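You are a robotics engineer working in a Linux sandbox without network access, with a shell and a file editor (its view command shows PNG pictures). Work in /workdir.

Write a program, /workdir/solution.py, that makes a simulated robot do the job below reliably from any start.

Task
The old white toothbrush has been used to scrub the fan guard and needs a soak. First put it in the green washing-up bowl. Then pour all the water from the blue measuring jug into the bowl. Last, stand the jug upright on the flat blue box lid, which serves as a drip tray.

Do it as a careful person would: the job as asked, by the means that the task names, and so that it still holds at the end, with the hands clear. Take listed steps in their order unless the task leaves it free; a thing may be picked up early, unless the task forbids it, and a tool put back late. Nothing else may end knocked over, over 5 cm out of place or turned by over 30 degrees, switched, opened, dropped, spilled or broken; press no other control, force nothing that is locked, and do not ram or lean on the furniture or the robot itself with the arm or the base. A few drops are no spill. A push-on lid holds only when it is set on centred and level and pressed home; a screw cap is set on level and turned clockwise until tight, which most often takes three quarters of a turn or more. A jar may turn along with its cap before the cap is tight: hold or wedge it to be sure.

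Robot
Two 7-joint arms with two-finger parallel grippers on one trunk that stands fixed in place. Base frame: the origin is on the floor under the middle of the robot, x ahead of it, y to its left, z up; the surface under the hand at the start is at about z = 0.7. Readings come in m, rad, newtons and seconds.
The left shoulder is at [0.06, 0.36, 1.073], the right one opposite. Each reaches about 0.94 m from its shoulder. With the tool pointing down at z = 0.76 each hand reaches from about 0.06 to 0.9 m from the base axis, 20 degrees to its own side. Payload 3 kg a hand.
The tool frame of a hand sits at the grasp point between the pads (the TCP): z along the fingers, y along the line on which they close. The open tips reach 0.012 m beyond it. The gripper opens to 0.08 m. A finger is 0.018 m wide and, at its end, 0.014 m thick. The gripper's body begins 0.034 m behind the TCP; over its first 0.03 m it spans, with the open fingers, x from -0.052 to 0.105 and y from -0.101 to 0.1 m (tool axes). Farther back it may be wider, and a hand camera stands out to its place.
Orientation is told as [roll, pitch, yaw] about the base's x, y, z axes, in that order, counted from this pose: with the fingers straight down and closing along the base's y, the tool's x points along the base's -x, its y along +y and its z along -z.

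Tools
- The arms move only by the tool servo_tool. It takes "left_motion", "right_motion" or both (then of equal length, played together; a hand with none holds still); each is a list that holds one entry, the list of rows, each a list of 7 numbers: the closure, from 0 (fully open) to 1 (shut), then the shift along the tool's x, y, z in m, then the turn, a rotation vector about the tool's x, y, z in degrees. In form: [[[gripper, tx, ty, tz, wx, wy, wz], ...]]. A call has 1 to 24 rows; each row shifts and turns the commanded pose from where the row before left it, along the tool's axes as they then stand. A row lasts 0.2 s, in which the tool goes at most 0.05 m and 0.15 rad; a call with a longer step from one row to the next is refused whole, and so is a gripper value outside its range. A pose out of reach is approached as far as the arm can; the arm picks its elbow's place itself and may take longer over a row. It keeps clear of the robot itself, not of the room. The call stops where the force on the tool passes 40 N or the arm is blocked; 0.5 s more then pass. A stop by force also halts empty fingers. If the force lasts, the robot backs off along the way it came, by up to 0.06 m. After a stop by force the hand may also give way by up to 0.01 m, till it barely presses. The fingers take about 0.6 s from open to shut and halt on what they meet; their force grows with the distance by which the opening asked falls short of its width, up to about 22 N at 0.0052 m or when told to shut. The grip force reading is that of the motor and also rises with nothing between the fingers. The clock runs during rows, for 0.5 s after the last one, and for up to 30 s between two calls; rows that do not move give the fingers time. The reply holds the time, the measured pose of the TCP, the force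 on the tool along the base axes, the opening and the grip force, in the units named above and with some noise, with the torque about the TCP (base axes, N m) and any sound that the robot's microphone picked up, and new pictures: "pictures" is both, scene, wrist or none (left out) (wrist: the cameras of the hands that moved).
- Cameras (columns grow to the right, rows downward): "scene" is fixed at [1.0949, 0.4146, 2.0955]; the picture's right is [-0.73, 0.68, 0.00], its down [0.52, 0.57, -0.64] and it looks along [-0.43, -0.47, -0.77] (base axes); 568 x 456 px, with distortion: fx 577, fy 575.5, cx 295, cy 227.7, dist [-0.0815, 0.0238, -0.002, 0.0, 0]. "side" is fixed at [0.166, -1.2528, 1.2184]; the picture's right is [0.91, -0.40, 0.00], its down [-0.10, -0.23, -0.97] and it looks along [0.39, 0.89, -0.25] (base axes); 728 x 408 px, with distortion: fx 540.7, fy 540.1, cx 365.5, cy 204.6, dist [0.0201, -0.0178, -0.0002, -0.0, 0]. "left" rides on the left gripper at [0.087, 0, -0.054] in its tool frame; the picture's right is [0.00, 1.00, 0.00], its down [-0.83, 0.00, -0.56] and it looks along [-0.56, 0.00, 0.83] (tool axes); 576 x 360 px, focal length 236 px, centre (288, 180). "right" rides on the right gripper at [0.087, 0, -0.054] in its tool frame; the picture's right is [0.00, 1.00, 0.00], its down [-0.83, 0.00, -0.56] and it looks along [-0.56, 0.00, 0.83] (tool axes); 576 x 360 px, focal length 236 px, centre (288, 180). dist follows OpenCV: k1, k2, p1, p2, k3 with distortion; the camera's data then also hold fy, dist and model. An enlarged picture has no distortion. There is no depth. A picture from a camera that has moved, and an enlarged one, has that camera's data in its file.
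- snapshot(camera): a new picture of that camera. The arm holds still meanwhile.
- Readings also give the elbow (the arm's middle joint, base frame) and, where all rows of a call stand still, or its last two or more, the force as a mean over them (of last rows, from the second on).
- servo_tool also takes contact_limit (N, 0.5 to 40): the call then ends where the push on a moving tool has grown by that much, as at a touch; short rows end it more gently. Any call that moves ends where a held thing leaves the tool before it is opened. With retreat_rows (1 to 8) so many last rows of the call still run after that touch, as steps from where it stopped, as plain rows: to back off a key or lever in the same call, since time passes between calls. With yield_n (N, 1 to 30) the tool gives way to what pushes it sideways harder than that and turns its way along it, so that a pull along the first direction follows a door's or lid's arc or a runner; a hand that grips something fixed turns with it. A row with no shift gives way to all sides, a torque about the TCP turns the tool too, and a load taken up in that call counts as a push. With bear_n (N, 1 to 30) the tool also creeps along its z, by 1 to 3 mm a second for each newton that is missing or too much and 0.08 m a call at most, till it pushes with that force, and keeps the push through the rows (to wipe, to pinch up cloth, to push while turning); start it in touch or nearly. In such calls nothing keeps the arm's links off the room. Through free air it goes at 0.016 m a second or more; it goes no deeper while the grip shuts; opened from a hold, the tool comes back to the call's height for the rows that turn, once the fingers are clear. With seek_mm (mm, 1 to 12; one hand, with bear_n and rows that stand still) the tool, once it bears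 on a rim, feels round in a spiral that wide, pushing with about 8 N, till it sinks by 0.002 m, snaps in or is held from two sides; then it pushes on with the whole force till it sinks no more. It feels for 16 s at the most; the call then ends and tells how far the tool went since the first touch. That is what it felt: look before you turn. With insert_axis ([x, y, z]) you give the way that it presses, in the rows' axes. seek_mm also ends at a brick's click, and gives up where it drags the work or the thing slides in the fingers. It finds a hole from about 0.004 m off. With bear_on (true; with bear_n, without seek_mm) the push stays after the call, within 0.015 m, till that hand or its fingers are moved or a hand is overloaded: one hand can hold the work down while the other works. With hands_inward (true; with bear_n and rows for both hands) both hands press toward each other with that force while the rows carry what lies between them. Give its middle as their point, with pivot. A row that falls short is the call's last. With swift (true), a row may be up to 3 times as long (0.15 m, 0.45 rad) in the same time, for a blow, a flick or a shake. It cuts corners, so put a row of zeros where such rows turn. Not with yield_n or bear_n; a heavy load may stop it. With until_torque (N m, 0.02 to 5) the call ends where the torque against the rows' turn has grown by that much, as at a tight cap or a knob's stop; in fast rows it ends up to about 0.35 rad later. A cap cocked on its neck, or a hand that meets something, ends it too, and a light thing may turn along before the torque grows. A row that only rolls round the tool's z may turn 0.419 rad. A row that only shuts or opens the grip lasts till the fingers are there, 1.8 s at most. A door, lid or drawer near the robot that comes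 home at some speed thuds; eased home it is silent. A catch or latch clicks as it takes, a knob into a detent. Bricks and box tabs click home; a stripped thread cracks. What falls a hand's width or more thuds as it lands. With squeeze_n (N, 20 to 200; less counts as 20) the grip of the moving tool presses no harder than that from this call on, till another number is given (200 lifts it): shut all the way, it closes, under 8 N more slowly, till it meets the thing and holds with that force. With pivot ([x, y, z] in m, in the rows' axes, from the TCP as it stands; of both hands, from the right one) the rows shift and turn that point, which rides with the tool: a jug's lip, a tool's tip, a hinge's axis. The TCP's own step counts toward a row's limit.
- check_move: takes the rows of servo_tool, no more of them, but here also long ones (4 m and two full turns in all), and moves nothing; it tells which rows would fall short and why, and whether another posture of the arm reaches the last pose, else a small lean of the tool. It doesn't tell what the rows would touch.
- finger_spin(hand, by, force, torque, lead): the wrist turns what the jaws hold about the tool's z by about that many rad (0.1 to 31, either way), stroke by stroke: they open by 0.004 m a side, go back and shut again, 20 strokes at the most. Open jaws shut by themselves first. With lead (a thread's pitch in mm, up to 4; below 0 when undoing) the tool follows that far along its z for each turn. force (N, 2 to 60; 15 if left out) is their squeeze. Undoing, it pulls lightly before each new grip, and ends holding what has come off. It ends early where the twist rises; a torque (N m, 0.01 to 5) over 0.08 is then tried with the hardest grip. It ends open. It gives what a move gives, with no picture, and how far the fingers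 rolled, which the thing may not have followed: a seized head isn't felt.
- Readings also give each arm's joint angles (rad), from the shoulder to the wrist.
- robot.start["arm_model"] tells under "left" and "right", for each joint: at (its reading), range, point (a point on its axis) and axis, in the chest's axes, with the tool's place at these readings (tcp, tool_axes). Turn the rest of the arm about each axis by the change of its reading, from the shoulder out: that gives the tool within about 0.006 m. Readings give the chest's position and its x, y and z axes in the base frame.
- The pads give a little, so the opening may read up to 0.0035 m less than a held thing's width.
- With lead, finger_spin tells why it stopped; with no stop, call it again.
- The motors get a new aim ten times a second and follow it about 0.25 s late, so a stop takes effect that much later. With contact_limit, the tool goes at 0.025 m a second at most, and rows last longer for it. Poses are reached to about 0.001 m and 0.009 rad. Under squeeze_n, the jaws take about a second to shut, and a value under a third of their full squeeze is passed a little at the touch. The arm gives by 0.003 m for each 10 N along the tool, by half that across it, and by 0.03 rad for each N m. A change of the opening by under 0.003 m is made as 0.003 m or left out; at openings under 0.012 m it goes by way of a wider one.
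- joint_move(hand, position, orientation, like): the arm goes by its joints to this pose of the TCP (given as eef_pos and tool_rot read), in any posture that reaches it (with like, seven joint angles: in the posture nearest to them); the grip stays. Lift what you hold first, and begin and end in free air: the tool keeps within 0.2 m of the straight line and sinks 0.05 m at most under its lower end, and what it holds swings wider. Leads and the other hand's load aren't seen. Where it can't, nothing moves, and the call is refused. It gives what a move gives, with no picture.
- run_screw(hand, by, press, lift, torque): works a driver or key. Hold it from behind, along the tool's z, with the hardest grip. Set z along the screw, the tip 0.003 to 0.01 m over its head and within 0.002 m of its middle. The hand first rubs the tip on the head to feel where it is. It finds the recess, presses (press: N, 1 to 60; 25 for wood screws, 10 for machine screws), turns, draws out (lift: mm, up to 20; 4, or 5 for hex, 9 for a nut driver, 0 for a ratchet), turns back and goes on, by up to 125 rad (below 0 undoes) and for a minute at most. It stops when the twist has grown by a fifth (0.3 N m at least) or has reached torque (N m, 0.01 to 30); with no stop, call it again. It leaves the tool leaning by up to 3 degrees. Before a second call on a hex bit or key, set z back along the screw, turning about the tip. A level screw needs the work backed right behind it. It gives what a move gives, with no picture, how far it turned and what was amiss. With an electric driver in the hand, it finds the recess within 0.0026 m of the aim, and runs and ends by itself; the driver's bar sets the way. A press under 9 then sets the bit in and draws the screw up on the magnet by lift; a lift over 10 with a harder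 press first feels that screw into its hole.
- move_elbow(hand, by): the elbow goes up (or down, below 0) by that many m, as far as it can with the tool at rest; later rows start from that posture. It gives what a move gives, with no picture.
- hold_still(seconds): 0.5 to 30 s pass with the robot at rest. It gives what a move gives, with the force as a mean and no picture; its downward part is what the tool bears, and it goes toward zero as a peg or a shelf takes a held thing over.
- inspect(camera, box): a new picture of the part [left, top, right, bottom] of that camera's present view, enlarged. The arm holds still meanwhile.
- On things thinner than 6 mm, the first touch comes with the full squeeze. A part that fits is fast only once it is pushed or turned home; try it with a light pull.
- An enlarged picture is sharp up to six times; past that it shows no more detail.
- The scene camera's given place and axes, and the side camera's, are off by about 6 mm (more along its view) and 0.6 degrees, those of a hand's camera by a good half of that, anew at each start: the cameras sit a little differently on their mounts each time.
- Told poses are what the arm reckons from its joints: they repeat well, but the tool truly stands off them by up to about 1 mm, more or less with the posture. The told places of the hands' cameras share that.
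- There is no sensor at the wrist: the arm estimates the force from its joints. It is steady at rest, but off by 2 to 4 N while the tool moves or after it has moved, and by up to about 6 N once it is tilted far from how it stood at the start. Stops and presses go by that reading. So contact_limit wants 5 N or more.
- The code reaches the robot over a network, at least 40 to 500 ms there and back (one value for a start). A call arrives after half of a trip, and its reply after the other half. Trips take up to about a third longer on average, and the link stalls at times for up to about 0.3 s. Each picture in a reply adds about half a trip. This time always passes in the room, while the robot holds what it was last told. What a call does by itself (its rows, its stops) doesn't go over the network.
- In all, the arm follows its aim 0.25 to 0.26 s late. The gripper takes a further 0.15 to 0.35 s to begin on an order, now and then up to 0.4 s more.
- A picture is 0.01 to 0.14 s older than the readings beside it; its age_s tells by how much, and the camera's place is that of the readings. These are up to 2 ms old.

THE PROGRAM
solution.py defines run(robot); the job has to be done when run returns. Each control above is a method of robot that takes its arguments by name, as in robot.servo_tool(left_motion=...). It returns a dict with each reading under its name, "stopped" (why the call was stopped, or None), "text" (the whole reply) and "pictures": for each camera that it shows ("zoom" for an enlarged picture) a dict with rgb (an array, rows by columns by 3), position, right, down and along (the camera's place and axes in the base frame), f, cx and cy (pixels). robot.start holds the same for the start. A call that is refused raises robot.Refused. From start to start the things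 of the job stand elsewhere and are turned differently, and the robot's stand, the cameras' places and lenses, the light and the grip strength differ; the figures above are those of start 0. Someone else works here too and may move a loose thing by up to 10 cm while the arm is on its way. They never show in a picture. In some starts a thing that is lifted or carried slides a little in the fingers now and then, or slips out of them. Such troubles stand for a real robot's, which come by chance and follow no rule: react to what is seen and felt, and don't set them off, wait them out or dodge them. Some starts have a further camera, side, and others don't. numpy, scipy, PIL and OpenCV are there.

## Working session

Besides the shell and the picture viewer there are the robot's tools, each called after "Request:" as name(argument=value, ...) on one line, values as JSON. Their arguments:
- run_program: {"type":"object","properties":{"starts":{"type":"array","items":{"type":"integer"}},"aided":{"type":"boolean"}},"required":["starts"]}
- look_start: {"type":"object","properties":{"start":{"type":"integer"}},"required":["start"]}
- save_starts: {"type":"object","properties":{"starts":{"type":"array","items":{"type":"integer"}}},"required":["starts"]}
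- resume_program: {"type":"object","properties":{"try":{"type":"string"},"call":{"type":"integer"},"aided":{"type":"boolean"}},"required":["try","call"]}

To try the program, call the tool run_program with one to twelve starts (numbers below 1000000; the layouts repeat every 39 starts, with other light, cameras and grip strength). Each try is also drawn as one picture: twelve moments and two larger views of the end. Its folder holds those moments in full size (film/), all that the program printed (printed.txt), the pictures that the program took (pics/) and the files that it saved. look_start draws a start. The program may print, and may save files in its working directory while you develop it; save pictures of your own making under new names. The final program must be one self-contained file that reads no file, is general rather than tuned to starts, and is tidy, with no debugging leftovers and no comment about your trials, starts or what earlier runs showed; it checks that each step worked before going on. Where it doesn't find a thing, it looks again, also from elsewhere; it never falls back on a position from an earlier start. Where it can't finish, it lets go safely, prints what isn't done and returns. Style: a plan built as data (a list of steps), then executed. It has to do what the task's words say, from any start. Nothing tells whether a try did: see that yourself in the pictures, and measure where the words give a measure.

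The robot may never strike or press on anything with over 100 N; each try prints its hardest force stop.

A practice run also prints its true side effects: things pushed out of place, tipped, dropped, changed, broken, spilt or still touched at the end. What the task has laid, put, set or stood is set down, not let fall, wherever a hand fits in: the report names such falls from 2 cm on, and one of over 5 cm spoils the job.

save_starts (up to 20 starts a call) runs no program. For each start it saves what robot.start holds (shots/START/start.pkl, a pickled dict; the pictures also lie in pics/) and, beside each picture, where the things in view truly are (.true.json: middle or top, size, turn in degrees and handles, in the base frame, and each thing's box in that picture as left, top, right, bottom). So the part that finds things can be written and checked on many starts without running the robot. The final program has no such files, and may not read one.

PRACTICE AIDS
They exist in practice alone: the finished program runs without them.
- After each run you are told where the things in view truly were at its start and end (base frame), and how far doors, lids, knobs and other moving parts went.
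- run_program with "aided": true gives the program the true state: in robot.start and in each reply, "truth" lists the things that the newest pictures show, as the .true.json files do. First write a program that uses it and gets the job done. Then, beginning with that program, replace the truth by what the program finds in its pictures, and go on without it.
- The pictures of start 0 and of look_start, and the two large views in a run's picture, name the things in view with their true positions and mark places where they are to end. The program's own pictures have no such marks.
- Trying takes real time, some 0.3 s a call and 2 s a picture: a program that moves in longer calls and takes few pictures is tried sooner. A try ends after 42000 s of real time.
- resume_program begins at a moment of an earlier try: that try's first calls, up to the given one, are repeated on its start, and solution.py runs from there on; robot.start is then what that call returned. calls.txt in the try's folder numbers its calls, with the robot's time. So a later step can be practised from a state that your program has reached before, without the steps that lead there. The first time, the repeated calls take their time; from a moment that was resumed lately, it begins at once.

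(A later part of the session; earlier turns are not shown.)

View /workdir/dev/m1.png

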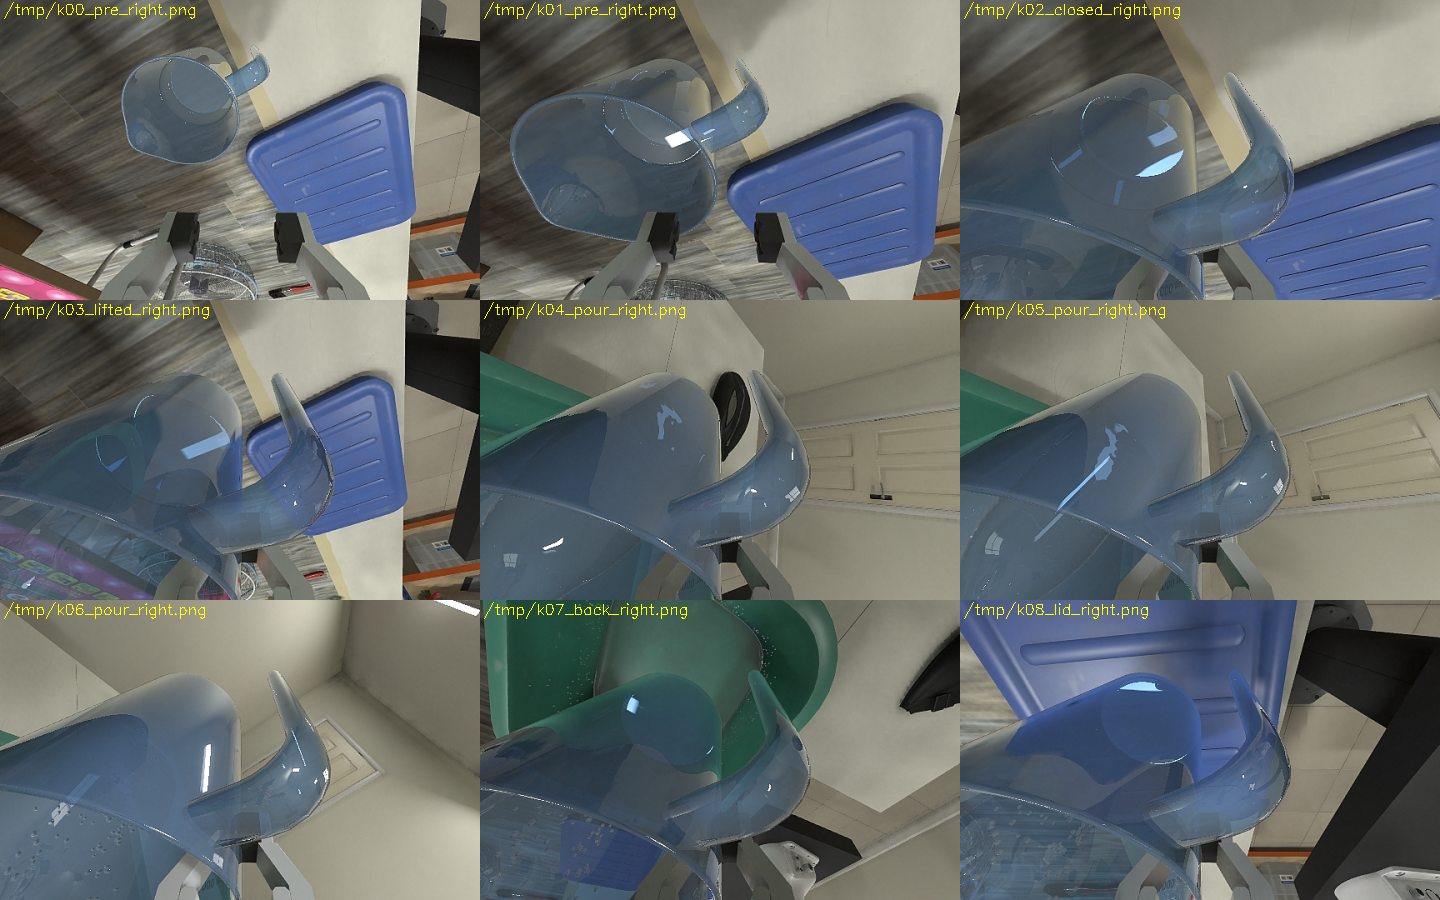

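```bash
cd /workdir; mkdir -p src; cat > src/a_head.py <<'E'
"""Soak the toothbrush: brush into the bowl, the jug's water after it, jug onto the box lid.

The right arm does the work; the left one stands aside. Things are found by fitting
their outlines to colour maps of the pictures, and are looked at again just before
the hand reaches them. The job is the list PLAN at the end of this file.
"""
from dataclasses import dataclass
from typing import Callable

import cv2
import numpy as np
from scipy.spatial.transform import Rotation

E
cat > src/b_geom.py <<'E'
# ---------------------------------------------------------------- geometry
# A pose is a 4 x 4 matrix in the base frame. Angles are in degrees, lengths in metres.

X, Y, Z = np.eye(3)
FINGERS_DOWN = np.diag([-1.0, 1.0, -1.0, 1.0])


def shift(x=0.0, y=0.0, z=0.0):
    pose = np.eye(4)
    pose[:3, 3] = x, y, z
    return pose


def turn(axis, degrees):
    pose = np.eye(4)
    pose[:3, :3] = Rotation.from_rotvec(np.radians(degrees) * np.asarray(axis)).as_matrix()
    return pose


def placed(x, y, z, yaw):
    return shift(x, y, z) @ turn(Z, yaw)


def hand_down(x, y, z, yaw=0.0):
    return placed(x, y, z, yaw) @ FINGERS_DOWN


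def apply(pose, points):
    return np.asarray(points, float) @ pose[:3, :3].T + pose[:3, 3]


def heading(vector):
    return float(np.degrees(np.arctan2(vector[1], vector[0])))


def direction(degrees):
    return turn(Z, degrees)[:3, 0]


def wrap(degrees, middle=0.0, period=360.0):
    return (degrees - middle + period / 2) % period + middle - period / 2


def difference(a, b):
    """The shift (base axes) and the rotation vector (a's axes, rad) from pose a to pose b."""
    return b[:3, 3] - a[:3, 3], Rotation.from_matrix(a[:3, :3].T @ b[:3, :3]).as_rotvec()


def between(a, b, share):
    move, spin = difference(a, b)
    pose = shift(*(a[:3, 3] + share * move))
    pose[:3, :3] = a[:3, :3] @ Rotation.from_rotvec(share * spin).as_matrix()
    return pose


def circle(radius, z, count=32):
    angles = np.linspace(0, 2 * np.pi, count, endpoint=False)
    return np.c_[radius * np.cos(angles), radius * np.sin(angles), np.full(count, z)]


def rounded_box(length, width, corner, z):
    points = circle(corner, z)
    points[:, :2] += np.where(points[:, :2] >= 0, 1, -1) * [length / 2 - corner, width / 2 - corner]
    return points


E
cat > src/d_arm.py <<'E'
# ---------------------------------------------------------------- motion

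MAX_ROWS = 24
FULL_OPENING = 0.08


class Trouble(Exception):
    """A step did not go as planned."""


class Arm:
    """One arm, moved along paths of tool poses."""

    def __init__(self, robot, side):
        self.robot, self.side = robot, side
        self.reply = robot.start
        self.aim = self.pose
        self.closure = 0.0

    def read(self, name):
        return self.reply[f"{self.side}_{name}"]

    @property
    def pose(self):
        pose = shift(*self.read("eef_pos"))
        pose[:3, :3] = Rotation.from_euler("xyz", self.read("tool_rot")).as_matrix()
        return pose @ FINGERS_DOWN

    def rows(self, poses):
        rows, last = [], self.aim
        for pose in poses:
            move, spin = difference(last, pose)
            rows.append([self.closure, *map(float, last[:3, :3].T @ move), *map(float, np.degrees(spin))])
            last = pose
        return {f"{self.side}_motion": [rows]}

    def reaches(self, poses):
        reply = self.robot.check_move(**self.rows(poses))
        return f"{self.side} hand would fall short" not in reply

    def play(self, poses, **options):
        """Runs one call; returns why it ended early, or None."""
        self.reply = self.robot.servo_tool(**self.rows(poses), **options)
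        move, spin = difference(self.pose, poses[-1])
        stop = self.reply["stopped"]
        if not stop and (np.linalg.norm(move) > 0.012 or np.linalg.norm(spin) > 0.08):
            stop = "the arm fell short of its aim"
        self.aim = self.pose if stop else poses[-1]
        return stop

    def follow(self, path, step=0.04, spin=7.0, **options):
        """Goes through the poses, easing in and out of each call; returns why it stopped, or None."""
        path = [self.aim, *path]
        gaps = [difference(a, b) for a, b in zip(path, path[1:])]
        marks = np.cumsum([0] + [max(np.linalg.norm(move) / step, np.degrees(np.linalg.norm(angle)) / spin, 1e-6)
                                 for move, angle in gaps])
        calls = int(np.ceil(marks[-1] / (MAX_ROWS - 3)))
        count = int(np.ceil(marks[-1] / calls)) + 3
        pace = np.minimum(np.minimum(np.arange(1, count + 1), np.arange(count, 0, -1)), 4)
        for call in range(calls):
            places = np.interp((call + np.cumsum(pace) / pace.sum()) * marks[-1] / calls, marks, range(len(path)))
            legs = np.minimum(places.astype(int), len(gaps) - 1)
            stop = self.play([between(path[leg], path[leg + 1], place - leg)
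                              for leg, place in zip(legs, places)], **options)
            if stop:
                return stop
        return None

    def go(self, *path, **options):
        stop = self.follow(path, **options)
        if stop:
            raise Trouble(stop)

    def open_to(self, width):
        self.closure = 1.0 - width / FULL_OPENING
        return self.play([self.aim] * 3)

    def wait(self, seconds):
        self.reply = self.robot.hold_still(seconds=seconds)


E
cat > dev/e8.py <<'E'
import pickle
class Spy:
    """wraps the robot: logs truth changes, keeps pictures"""
    def __init__(s,robot):
        s._r=robot; s.start=robot.start; s.Refused=robot.Refused; s.T={}; s.n=0; s.tag=''; s.last=robot.start; s.note(robot.start,'start')
    def note(s,r,name):
        if 'time' in r: s.last=r
        for t in r.get('truth',[]):
            if t['name'] not in ('old toothbrush','measuring jug','washing up bowl','box lid'): continue
            o=s.T.get(t['name']); s.T[t['name']]=t
            if o and (np.linalg.norm(np.subtract(o['centre'],t['centre']))>0.008 or abs(wrap(o['yaw']-t['yaw']))>6) and not (s.last['right_grip_force']>5 and np.linalg.norm(np.subtract(t['centre'],s.last['right_eef_pos']))<0.13):
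                print('  MOVED',s.tag,name,s.last['time'],t['name'],o['centre'],o['yaw'],'->',t['centre'],t['yaw'],t['tilt'],'hand',s.last['right_eef_pos'])
        if r.get('stopped') and 'as much as was asked' not in r['stopped']: print('  STOP',s.tag,s.last['time'],r['stopped'][:100],s.last['right_eef_pos'])
        for cam,pic in r.get('pictures',{}).items():
            if name!='start':
                pickle.dump(dict(pic=pic,T=dict(s.T),r={k:v for k,v in s.last.items() if k not in('pictures','arm_model')}),open(f'k{s.n:02d}_{s.tag}_{cam}.pkl','wb')); s.n+=1
    def __getattr__(s,name):
        f=getattr(s._r,name)
        def g(**kw):
            r=f(**kw); s.note(r,name); return r
        return g
def run(robot):
    robot=Spy(robot); T=robot.T
    L=Arm(robot,'left'); A=Arm(robot,'right')
    def look(tag,cam='right'):
        robot.tag=tag; robot.snapshot(camera=cam)
    def yawof(p): return wrap(heading(-p[:3,0]),45)
    def swing(target,yaw):
        y0=yawof(A.aim); return [between(A.aim,target,1)] if abs(yaw-y0)<120 else [hand_down(*((A.aim[:3,3]+target[:3,3])/2),(y0+yaw)/2),target]
    L.go(hand_down(0.35,0.6,1.2))
    A.go(hand_down(0.66,-0.45,1.2)); look('tbsearch')
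    robot.inspect(camera='right',box=[168,120,408,270])
    for attempt in range(3):
        for h in (0.10,0.045):
            t=T['old toothbrush']; c=np.array(t['centre']); yaw=wrap(t['yaw']+180,90,180)
            g=c+direction(t['yaw'])*0.028; g[2]=t['foot_top_z'][0]+0.012
            lean=np.clip((np.hypot(g[0]-0.06,g[1]+0.36)-0.755)*160,0,20)
            G=shift(*g)@turn(Y,-lean)@hand_down(0,0,0,yaw)
            A.closure=0.58
            A.go(shift(-h*0.25 if lean else 0,0,h)@G); look('tb%d'%(h*1000))
        t=T['old toothbrush']
        if np.linalg.norm(np.array(t['centre'])-c)>0.008: A.go(shift(0,0,0.05)@A.aim); continue
        A.go(shift(0,0,0.012)@G,step=0.02)
        A.follow([shift(0,0,-0.008)@G],step=0.004,contact_limit=6); A.go(shift(0,0,0.0015)@A.aim)
        A.open_to(0); robot.tag='tblift'; print('tb grip',A.read('opening'),A.read('grip_force'))
        s=A.follow([shift(-0.002*lean,0,0.09)@A.aim],step=0.008); A.wait(0.5); look('tbheld')
        if not s and A.read('opening')>0.004: break
        A.open_to(0.034); A.go(hand_down(0.66,-0.45,1.2,yaw)); A.go(hand_down(0.66,-0.45,1.2)); look('tbsearch'); robot.inspect(camera='right',box=[168,120,408,270]); look('tbsearch','scene')
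    robot.tag='tbcarry'
    for z in (1.12,0.93,0.89):
        w=T['washing up bowl']; yaw=wrap(w['yaw'],90,90); P=hand_down(*w['centre'][:2],z,yaw)@shift(-0.012,0,0)
        A.go(P,step=0.03); look('bowl%d'%(z*100))
    look('bowl','scene'); w=T['washing up bowl']; yaw=wrap(w['yaw'],90,90); P=hand_down(*w['centre'][:2],0.89,yaw)@shift(-0.012,0,0); A.go(P)
    robot.tag='tbdown'
    A.go(shift(0,0,-0.14)@P,step=0.02); A.follow([shift(0,0,-0.19)@P],step=0.005,contact_limit=6); print('floor',A.pose[2,3],T['old toothbrush'])
    A.open_to(0.034); A.go(shift(0,0,0.05)@P,step=0.03); look('inbowl')
    A.go(*swing(hand_down(0.42,-0.32,1.15),0)); look('jugsearch'); look('jugsearch','scene')
    LIP=np.array([-0.073,0,0.145]); az=80
    for attempt in range(4):
        A.closure=0.5
        for h in (0.20,0.075):
            t=T['measuring jug']; J=placed(*t['centre'][:2],0.7,t['yaw'])@shift(-0.0135,0,0)
            best=[]
            for phi in (-30,30,-50,50):
                for s in (90,-90):
                    H=turn(Z,phi)@hand_down(0.0565,0,0.122,s); yp=wrap(az+180+phi+s,70); yg=wrap(t['yaw']+phi+s,45)
                    G=J@H; pts=apply(G,[[0.105,0,0],[0.03,0.1,0],[0.03,-0.1,0],[-0.03,0.1,0],[-0.03,-0.1,0]])
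                    edge=tb0[0]-0.045 if (tb0:=robot.start['truth'][0]['centre']) else 0
                    if -25<yp<165 and -100<yg<190: best.append((abs(phi)+2000*max(0,pts[:,0].max()-edge+0.03)+2000*max(0,0.29-np.hypot(G[0,3]-0.06,G[1,3]+0.36)),phi,s,yg,yp))
            if h==0.20: _,phi,s,yg,yp=min(best)
            H=turn(Z,phi)@hand_down(0.0565,0,0.122,s); G=J@H
            A.go(*swing(shift(0,0,h)@G,yg)); look('jug%d'%(h*1000))
        if np.linalg.norm(np.array(T['measuring jug']['centre'])-t['centre'])>0.006: continue
        print('jug grasp',phi,s,yg,yp)
        robot.tag='jugdown'; A.go(G,step=0.015); A.open_to(0); robot.tag='juglift'
        s=A.follow([shift(0,0,0.19)@G],step=0.008); look('jugheld')
        if not s and A.read('opening')>0.0015: break
        A.open_to(0.04); A.go(shift(0,0,0.2)@G)
    H=turn(Z,phi)@shift(0.0565,0,0.122)@turn(Y,3.7)@shift(-0.0565,0,-0.122)@turn(Z,-phi)@H
    def pp(th):
        wc=T['washing up bowl']['centre']
        Rj=turn(Z,az+180)@turn(Y,-th); low=min(apply(Rj,np.array([-0.052,0,0])-LIP)[2],0)
        return shift(*(np.r_[wc[:2],0.88-low]+direction(az)*np.interp(th,[0,45],[0.05,-0.01])))@Rj@shift(*-LIP)@H
    robot.tag='jugcarry'
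    A.go(shift(min(0,0.5-J[0,3]),0,0)@A.aim,step=0.02)
    A.go(*swing(pp(0),yp),step=0.018,spin=5); look('overbowl'); look('overbowl','scene')
    A.go(pp(0),step=0.018); robot.tag='pour'
    ps=[pp(a) for a in range(0,111,5)]
    A.go(*ps,spin=2.5); A.wait(2); print('poured',T['measuring jug']['tilt']); A.go(*ps[::-1],spin=6); look('poured')
    robot.tag='tolid'
    for z in (0.18,0.04):
        l=T['box lid']['centre']; jy=az+180-60
        A.go(placed(l[0],l[1],0.72+z,jy)@H,step=0.03); look('lid%d'%(z*100))
    l=T['box lid']['centre']; robot.tag='setdown'
    A.go(placed(l[0],l[1],0.74,jy)@H,step=0.02); print('tilt',T['measuring jug']['tilt']); A.follow([placed(l[0],l[1],0.71,jy)@H],step=0.004,contact_limit=7)
    print('down',(A.pose@np.linalg.inv(H))[2,3],T['measuring jug'])
    A.open_to(0.04); A.go(shift(0,0,0.2)@A.aim,step=0.025); look('done'); look('done','scene')
E
cat src/a_head.py src/b_geom.py src/d_arm.py dev/e8.py > solution.py; cat > dev/last.sh <<'E'
#!/bin/bash
# print the logs of the last batch
N=$(ls -d /workdir/runs/* | sed 's/.*runs\///; s/_.*//' | sort -n | tail -1)
for D in /workdir/runs/${1:-$N}_*; do echo "--- $(basename $D)"; grep -E "${2:-.}" $D/printed.txt | cut -c1-${3:-190}; done
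E
chmod +x dev/last.sh
```

```text
(no output)
```

Request:
run_program(starts=[0,1,3,7,10,14], aided=true)

```text
start 0: the program crashed; ended at 84 s after 47 calls; force stops 0; side effects: jug is still touched; picture: runs/011_start0/film.png
truly, at the start (base frame, m): old toothbrush middle [0.848, -0.442, 0.963], turned -85.0 degrees; washing up bowl middle [0.52, -0.63, 0.775], turned -90.0 degrees; measuring jug middle [0.643, -0.306, 0.772], turned 131.0 degrees; box lid middle [0.477, 0.035, 0.712], turned 92.0 degrees
truly, at the end (base frame, m): old toothbrush middle [0.52, -0.59, 0.718], turned -90.0 degrees; washing up bowl middle [0.52, -0.63, 0.775], turned -90.0 degrees; measuring jug middle [0.512, -0.675, 0.956], turned -105.0 degrees; box lid middle [0.477, 0.035, 0.712], turned 92.0 degrees; old speaker cabinet middle [0.771, -0.989, 0.97], turned -92.0 degrees
truly, parts that move: motor shaft turns from 0 (shut) to 360 (open) degrees: 0 at the start, 0 to 0 on the way, -0 at the end; right leg of the lap table turns from 0 (shut) to 97 (open) degrees: -0 at the start, -0 to -0 on the way, -0 at the end; fourth rim clip of the large front guard turns from 0 (shut) to 70 (open) degrees: 70 at the start, 70 to 70 on the way, 70 at the end
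tb grip 0.0115 21.9
floor 0.7212 {'name': 'old toothbrush', 'centre': [0.521, -0.59, 0.718], 'size': [0.19, 0.012, 0.027], 'yaw': -90.0, 'tilt': 2, 'foot_top_z': [0.704, 0.732]}
jug grasp 50 -90 91.0 220.0
Traceback (most recent call last):
  File "solution.py", line 249, in run
    A.go(*ps,spin=2.5); A.wait(2); print('poured',T['measuring jug']['tilt']); A.go(*ps[::-1],spin=6); look('poured')
    ~~~~^^^^^^^^^^^^^^
  File "solution.py", line 151, in go
    raise Trouble(stop)
<run_path>.Trouble: the arm fell short of its aim

start 1: the program ran to its end; ended at 117 s after 62 calls; force stops 0; side effects: none; picture: runs/011_start1/film.png
truly, at the start (base frame, m): old toothbrush middle [0.798, -0.391, 0.963], turned -85.0 degrees; washing up bowl middle [0.55, -0.55, 0.775], turned 5.0 degrees; measuring jug middle [0.445, -0.227, 0.772], turned 172.0 degrees; box lid middle [0.429, 0.123, 0.712], turned 101.0 degrees
truly, at the end (base frame, m): old toothbrush middle [0.551, -0.514, 0.719], turned -86.0 degrees; washing up bowl middle [0.549, -0.54, 0.775], turned 5.0 degrees; measuring jug middle [0.442, 0.102, 0.792], turned -148.0 degrees; box lid middle [0.429, 0.123, 0.712], turned 101.0 degrees; fifth rim clip of the small front guard middle [0.755, 0.146, 0.779], turned to 70.0 degrees (shut 0.0, open 70.0)
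truly, parts that move: motor shaft turns from 0 (shut) to 360 (open) degrees: 0 at the start, 0 to 0 on the way, -0 at the end; right leg of the lap table turns from 0 (shut) to 97 (open) degrees: -0 at the start, -0 to -0 on the way, -0 at the end; fourth rim clip of the large front guard turns from 0 (shut) to 70 (open) degrees: 70 at the start, 70 to 70 on the way, 70 at the end; fifth rim clip of the small front guard turns from 0 (shut) to 70 (open) degrees: 70 at the start, 70 to 70 on the way, 70 at the end
tb grip 0.0115 29.1
floor 0.7194 {'name': 'old toothbrush', 'centre': [0.546, -0.513, 0.721], 'size': [0.19, 0.012, 0.027], 'yaw': -85.0, 'tilt': 3, 'foot_top_z': [0.703, 0.739]}
jug grasp 50 -90 132.0 220.0
poured 91
tilt 25
down 0.7269382220381044 {'name': 'measuring jug', 'centre': [0.433, 0.111, 0.8], 'size': [0.173, 0.12, 0.145], 'yaw': -162.0, 'tilt': 25, 'foot_top_z': [0.69, 0.911], 'handles': [[0.358, 0.088, 0.78]]}
  MOVED setdown servo_tool 114.1 measuring jug [0.433, 0.111, 0.8] -162.0 -> [0.451, 0.101, 0.795] -154.0 7 hand [0.4077, 0.0705, 0.849]
  MOVED setdown servo_tool 117.0 measuring jug [0.451, 0.101, 0.795] -154.0 -> [0.442, 0.102, 0.792] -148.0 0 hand [0.4081, 0.0702, 1.0486]

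start 3: the program crashed; ended at 109 s after 46 calls; force stops 0; side effects: jug is still touched; picture: runs/011_start3/film.png
truly, at the start (base frame, m): old toothbrush middle [0.748, -0.441, 0.963], turned -85.0 degrees; washing up bowl middle [0.408, -0.597, 0.775], turned 5.0 degrees; measuring jug middle [0.575, -0.316, 0.772], turned -94.0 degrees; box lid middle [0.348, 0.168, 0.712], turned -90.0 degrees
truly, at the end (base frame, m): old toothbrush middle [0.404, -0.557, 0.718], turned -85.0 degrees; washing up bowl middle [0.407, -0.583, 0.775], turned 5.0 degrees; measuring jug middle [0.448, -0.561, 0.951], turned -149.0 degrees; box lid middle [0.348, 0.168, 0.712], turned -90.0 degrees
truly, parts that move: motor shaft turns from 0 (shut) to 360 (open) degrees: 0 at the start, 0 to 0 on the way, 0 at the end; right leg of the lap table turns from 0 (shut) to 97 (open) degrees: -0 at the start, -0 to -0 on the way, -0 at the end; fourth rim clip of the large front guard turns from 0 (shut) to 70 (open) degrees: 70 at the start, 70 to 70 on the way, 70 at the end; left leg of the lap table turns from 0 (shut) to 97 (open) degrees: -0 at the start, -0 to -0 on the way, -0 at the end; fifth rim clip of the small front guard turns from 0 (shut) to 70 (open) degrees: 70 at the start, 70 to 70 on the way, 70 at the end
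tb grip 0.0115 36.2
floor 0.7184 {'name': 'old toothbrush', 'centre': [0.404, -0.557, 0.718], 'size': [0.19, 0.012, 0.027], 'yaw': -85.0, 'tilt': 0, 'foot_top_z': [0.704, 0.731]}
jug grasp 50 -90 -134.0 220.0
Traceback (most recent call last):
  File "solution.py", line 246, in run
    A.go(*swing(pp(0),yp),step=0.018,spin=5); look('overbowl'); look('overbowl','scene')
    ~~~~^^^^^^^^^^^^^^^^^^^^^^^^^^^^^^^^^^^^
  File "solution.py", line 151, in go
    raise Trouble(stop)
<run_path>.Trouble: the arm fell short of its aim

start 7: the program crashed; ended at 95 s after 45 calls; force stops 0; side effects: jug is still touched; picture: runs/011_start7/film.png
truly, at the start (base frame, m): old toothbrush middle [0.848, -0.491, 0.963], turned -85.0 degrees; washing up bowl middle [0.52, -0.68, 0.775], turned -90.0 degrees; measuring jug middle [0.404, -0.395, 0.772], turned -12.0 degrees; box lid middle [0.473, 0.074, 0.712], turned 79.0 degrees
truly, at the end (base frame, m): old toothbrush middle [0.522, -0.642, 0.718], turned -90.0 degrees; washing up bowl middle [0.52, -0.68, 0.775], turned -90.0 degrees; measuring jug middle [0.514, -0.702, 0.953], turned -110.0 degrees; box lid middle [0.473, 0.074, 0.712], turned 79.0 degrees; old speaker cabinet middle [0.771, -1.038, 0.97], turned -92.0 degrees
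truly, parts that move: motor shaft turns from 0 (shut) to 360 (open) degrees: 0 at the start, 0 to 0 on the way, 0 at the end; right leg of the lap table turns from 0 (shut) to 97 (open) degrees: -0 at the start, -0 to -0 on the way, -0 at the end; fourth rim clip of the large front guard turns from 0 (shut) to 70 (open) degrees: 70 at the start, 70 to 70 on the way, 70 at the end
tb grip 0.0114 40.1
floor 0.7218 {'name': 'old toothbrush', 'centre': [0.522, -0.642, 0.718], 'size': [0.19, 0.012, 0.027], 'yaw': -90.0, 'tilt': 0, 'foot_top_z': [0.704, 0.731]}
jug grasp 50 -90 -52.0 220.0
Traceback (most recent call last):
  File "solution.py", line 246, in run
    A.go(*swing(pp(0),yp),step=0.018,spin=5); look('overbowl'); look('overbowl','scene')
    ~~~~^^^^^^^^^^^^^^^^^^^^^^^^^^^^^^^^^^^^
  File "solution.py", line 151, in go
    raise Trouble(stop)
<run_path>.Trouble: the arm fell short of its aim

start 10: the program crashed; ended at 88 s after 47 calls; force stops 0; side effects: jug is still touched; picture: runs/011_start10/film.png
truly, at the start (base frame, m): old toothbrush middle [0.748, -0.441, 0.963], turned -85.0 degrees; washing up bowl middle [0.42, -0.63, 0.775], turned -90.0 degrees; measuring jug middle [0.528, -0.314, 0.772], turned 98.0 degrees; box lid middle [0.437, 0.042, 0.712], turned 103.0 degrees
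truly, at the end (base frame, m): old toothbrush middle [0.421, -0.592, 0.718], turned -90.0 degrees; washing up bowl middle [0.42, -0.63, 0.775], turned -90.0 degrees; measuring jug middle [0.412, -0.69, 0.962], turned -109.0 degrees; box lid middle [0.437, 0.042, 0.712], turned 103.0 degrees; old speaker cabinet middle [0.671, -0.988, 0.97], turned -92.0 degrees
truly, parts that move: motor shaft turns from 0 (shut) to 360 (open) degrees: 0 at the start, 0 to 0 on the way, 0 at the end; right leg of the lap table turns from 0 (shut) to 97 (open) degrees: -0 at the start, -0 to -0 on the way, -0 at the end; fourth rim clip of the large front guard turns from 0 (shut) to 70 (open) degrees: 70 at the start, 70 to 70 on the way, 70 at the end
tb grip 0.0115 24.1
floor 0.7187 {'name': 'old toothbrush', 'centre': [0.421, -0.592, 0.719], 'size': [0.19, 0.012, 0.027], 'yaw': -90.0, 'tilt': 0, 'foot_top_z': [0.705, 0.733]}
jug grasp 50 -90 58.0 220.0
Traceback (most recent call last):
  File "solution.py", line 249, in run
    A.go(*ps,spin=2.5); A.wait(2); print('poured',T['measuring jug']['tilt']); A.go(*ps[::-1],spin=6); look('poured')
    ~~~~^^^^^^^^^^^^^^
  File "solution.py", line 151, in go
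    raise Trouble(stop)
<run_path>.Trouble: the arm fell short of its aim

start 14: the program crashed; ended at 88 s after 42 calls; force stops 0; side effects: jug is still touched; picture: runs/011_start14/film.png
truly, at the start (base frame, m): old toothbrush middle [0.798, -0.491, 0.963], turned -85.0 degrees; washing up bowl middle [0.47, -0.68, 0.775], turned -90.0 degrees; measuring jug middle [0.435, -0.357, 0.772], turned -100.0 degrees; box lid middle [0.471, 0.003, 0.712], turned 94.0 degrees
truly, at the end (base frame, m): old toothbrush middle [0.471, -0.64, 0.718], turned -90.0 degrees; washing up bowl middle [0.47, -0.68, 0.775], turned -90.0 degrees; measuring jug middle [0.462, -0.654, 0.941], turned -104.0 degrees; box lid middle [0.471, 0.003, 0.712], turned 94.0 degrees; old speaker cabinet middle [0.721, -1.038, 0.97], turned -92.0 degrees
truly, parts that move: motor shaft turns from 0 (shut) to 360 (open) degrees: 0 at the start, 0 to 0 on the way, 0 at the end; right leg of the lap table turns from 0 (shut) to 97 (open) degrees: -0 at the start, -0 to -0 on the way, -0 at the end
tb grip 0.0115 35.0
floor 0.7212 {'name': 'old toothbrush', 'centre': [0.471, -0.639, 0.718], 'size': [0.19, 0.012, 0.027], 'yaw': -90.0, 'tilt': 4, 'foot_top_z': [0.699, 0.738]}
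jug grasp 50 -90 220.0 220.0
Traceback (most recent call last):
  File "solution.py", line 246, in run
    A.go(*swing(pp(0),yp),step=0.018,spin=5); look('overbowl'); look('overbowl','scene')
    ~~~~^^^^^^^^^^^^^^^^^^^^^^^^^^^^^^^^^^^^
  File "solution.py", line 151, in go
    raise Trouble(stop)
<run_path>.Trouble: the arm fell short of its aim
```

```bash
cd /workdir; dev/last.sh "" "MOVED|STOP|grasp|Error|Trouble|tb grip|tilt [0-9]"
```

```text
--- 011_start0
tb grip 0.0115 21.9
jug grasp 50 -90 91.0 220.0
    raise Trouble(stop)
<run_path>.Trouble: the arm fell short of its aim
--- 011_start1
tb grip 0.0115 29.1
jug grasp 50 -90 132.0 220.0
tilt 25
  MOVED setdown servo_tool 114.1 measuring jug [0.433, 0.111, 0.8] -162.0 -> [0.451, 0.101, 0.795] -154.0 7 hand [0.4077, 0.0705, 0.849]
  MOVED setdown servo_tool 117.0 measuring jug [0.451, 0.101, 0.795] -154.0 -> [0.442, 0.102, 0.792] -148.0 0 hand [0.4081, 0.0702, 1.0486]
--- 011_start10
tb grip 0.0115 24.1
jug grasp 50 -90 58.0 220.0
    raise Trouble(stop)
<run_path>.Trouble: the arm fell short of its aim
--- 011_start14
tb grip 0.0115 35.0
jug grasp 50 -90 220.0 220.0
    raise Trouble(stop)
<run_path>.Trouble: the arm fell short of its aim
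--- 011_start3
tb grip 0.0115 36.2
jug grasp 50 -90 -134.0 220.0
    raise Trouble(stop)
<run_path>.Trouble: the arm fell short of its aim
--- 011_start7
tb grip 0.0114 40.1
jug grasp 50 -90 -52.0 220.0
    raise Trouble(stop)
<run_path>.Trouble: the arm fell short of its aim
```

```bash
cd /workdir; cat src/a_head.py src/b_geom.py src/d_arm.py; ls dev runs shots | head -120
```

```text
"""Soak the toothbrush: brush into the bowl, the jug's water after it, jug onto the box lid.

The right arm does the work; the left one stands aside. Things are found by fitting
their outlines to colour maps of the pictures, and are looked at again just before
the hand reaches them. The job is the list PLAN at the end of this file.
"""
from dataclasses import dataclass
from typing import Callable

import cv2
import numpy as np
from scipy.spatial.transform import Rotation

# ---------------------------------------------------------------- geometry
# A pose is a 4 x 4 matrix in the base frame. Angles are in degrees, lengths in metres.

X, Y, Z = np.eye(3)
FINGERS_DOWN = np.diag([-1.0, 1.0, -1.0, 1.0])


def shift(x=0.0, y=0.0, z=0.0):
    pose = np.eye(4)
    pose[:3, 3] = x, y, z
    return pose


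def turn(axis, degrees):
    pose = np.eye(4)
    pose[:3, :3] = Rotation.from_rotvec(np.radians(degrees) * np.asarray(axis)).as_matrix()
    return pose


def placed(x, y, z, yaw):
    return shift(x, y, z) @ turn(Z, yaw)


def hand_down(x, y, z, yaw=0.0):
    return placed(x, y, z, yaw) @ FINGERS_DOWN


def apply(pose, points):
    return np.asarray(points, float) @ pose[:3, :3].T + pose[:3, 3]


def heading(vector):
    return float(np.degrees(np.arctan2(vector[1], vector[0])))


def direction(degrees):
    return turn(Z, degrees)[:3, 0]


def wrap(degrees, middle=0.0, period=360.0):
    return (degrees - middle + period / 2) % period + middle - period / 2


def difference(a, b):
    """The shift (base axes) and the rotation vector (a's axes, rad) from pose a to pose b."""
    return b[:3, 3] - a[:3, 3], Rotation.from_matrix(a[:3, :3].T @ b[:3, :3]).as_rotvec()


def between(a, b, share):
    move, spin = difference(a, b)
    pose = shift(*(a[:3, 3] + share * move))
    pose[:3, :3] = a[:3, :3] @ Rotation.from_rotvec(share * spin).as_matrix()
    return pose


def circle(radius, z, count=32):
    angles = np.linspace(0, 2 * np.pi, count, endpoint=False)
    return np.c_[radius * np.cos(angles), radius * np.sin(angles), np.full(count, z)]


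def rounded_box(length, width, corner, z):
    points = circle(corner, z)
    points[:, :2] += np.where(points[:, :2] >= 0, 1, -1) * [length / 2 - corner, width / 2 - corner]
    return points


# ---------------------------------------------------------------- motion

MAX_ROWS = 24
FULL_OPENING = 0.08


class Trouble(Exception):
    """A step did not go as planned."""


class Arm:
    """One arm, moved along paths of tool poses."""

    def __init__(self, robot, side):
        self.robot, self.side = robot, side
        self.reply = robot.start
        self.aim = self.pose
        self.closure = 0.0

    def read(self, name):
        return self.reply[f"{self.side}_{name}"]

    @property
    def pose(self):
        pose = shift(*self.read("eef_pos"))
        pose[:3, :3] = Rotation.from_euler("xyz", self.read("tool_rot")).as_matrix()
        return pose @ FINGERS_DOWN

    def rows(self, poses):
        rows, last = [], self.aim
        for pose in poses:
            move, spin = difference(last, pose)
            rows.append([self.closure, *map(float, last[:3, :3].T @ move), *map(float, np.degrees(spin))])
            last = pose
        return {f"{self.side}_motion": [rows]}

    def reaches(self, poses):
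        reply = self.robot.check_move(**self.rows(poses))
        return f"{self.side} hand would fall short" not in reply

    def play(self, poses, **options):
        """Runs one call; returns why it ended early, or None."""
        self.reply = self.robot.servo_tool(**self.rows(poses), **options)
        move, spin = difference(self.pose, poses[-1])
        stop = self.reply["stopped"]
        if not stop and (np.linalg.norm(move) > 0.012 or np.linalg.norm(spin) > 0.08):
            stop = "the arm fell short of its aim"
        self.aim = self.pose if stop else poses[-1]
        return stop

    def follow(self, path, step=0.04, spin=7.0, **options):
        """Goes through the poses, easing in and out of each call; returns why it stopped, or None."""
        path = [self.aim, *path]
        gaps = [difference(a, b) for a, b in zip(path, path[1:])]
        marks = np.cumsum([0] + [max(np.linalg.norm(move) / step, np.degrees(np.linalg.norm(angle)) / spin, 1e-6)
                                 for move, angle in gaps])
        calls = int(np.ceil(marks[-1] / (MAX_ROWS - 3)))
        count = int(np.ceil(marks[-1] / calls)) + 3
        pace = np.minimum(np.minimum(np.arange(1, count + 1), np.arange(count, 0, -1)), 4)
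        for call in range(calls):
            places = np.interp((call + np.cumsum(pace) / pace.sum()) * marks[-1] / calls, marks, range(len(path)))
            legs = np.minimum(places.astype(int), len(gaps) - 1)
            stop = self.play([between(path[leg], path[leg + 1], place - leg)
                              for leg, place in zip(legs, places)], **options)
            if stop:
                return stop
        return None

    def go(self, *path, **options):
        stop = self.follow(path, **options)
        if stop:
            raise Trouble(stop)

    def open_to(self, width):
        self.closure = 1.0 - width / FULL_OPENING
        return self.play([self.aim] * 3)

    def wait(self, seconds):
        self.reply = self.robot.hold_still(seconds=seconds)


dev:
base.py
e1.py
e2.py
e3.py
e4.py
e5.py
e6.py
e7.py
e8.py
kin.py
km.py
last.sh
lay.py
m1.png
m2.png
mont.py
ov.py
ov2.py
summ.py
t.py
t0.png
t14.png
t2.png
t24.png
t5.png
t7.png
t_k00_jug_sidez.png
t_k02_jug_scenez.png
t_k07_jug_rightz.png
t_k09_jug_rightz.png

runs:
003_start0
004_start6
005_start6
006_start0
007_start6
008_start6
009_start28
009_start9
010_start28
010_start9
011_start0
011_start1
011_start10
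011_start14
011_start3
011_start7

shots:
0
1
10
11
12
13
14
15
16
17
18
19
2
20
21
22
23
24
25
26
27
28
29
3
30
31
32
33
34
35
36
37
38
39
4
5
6
7
8
9
```

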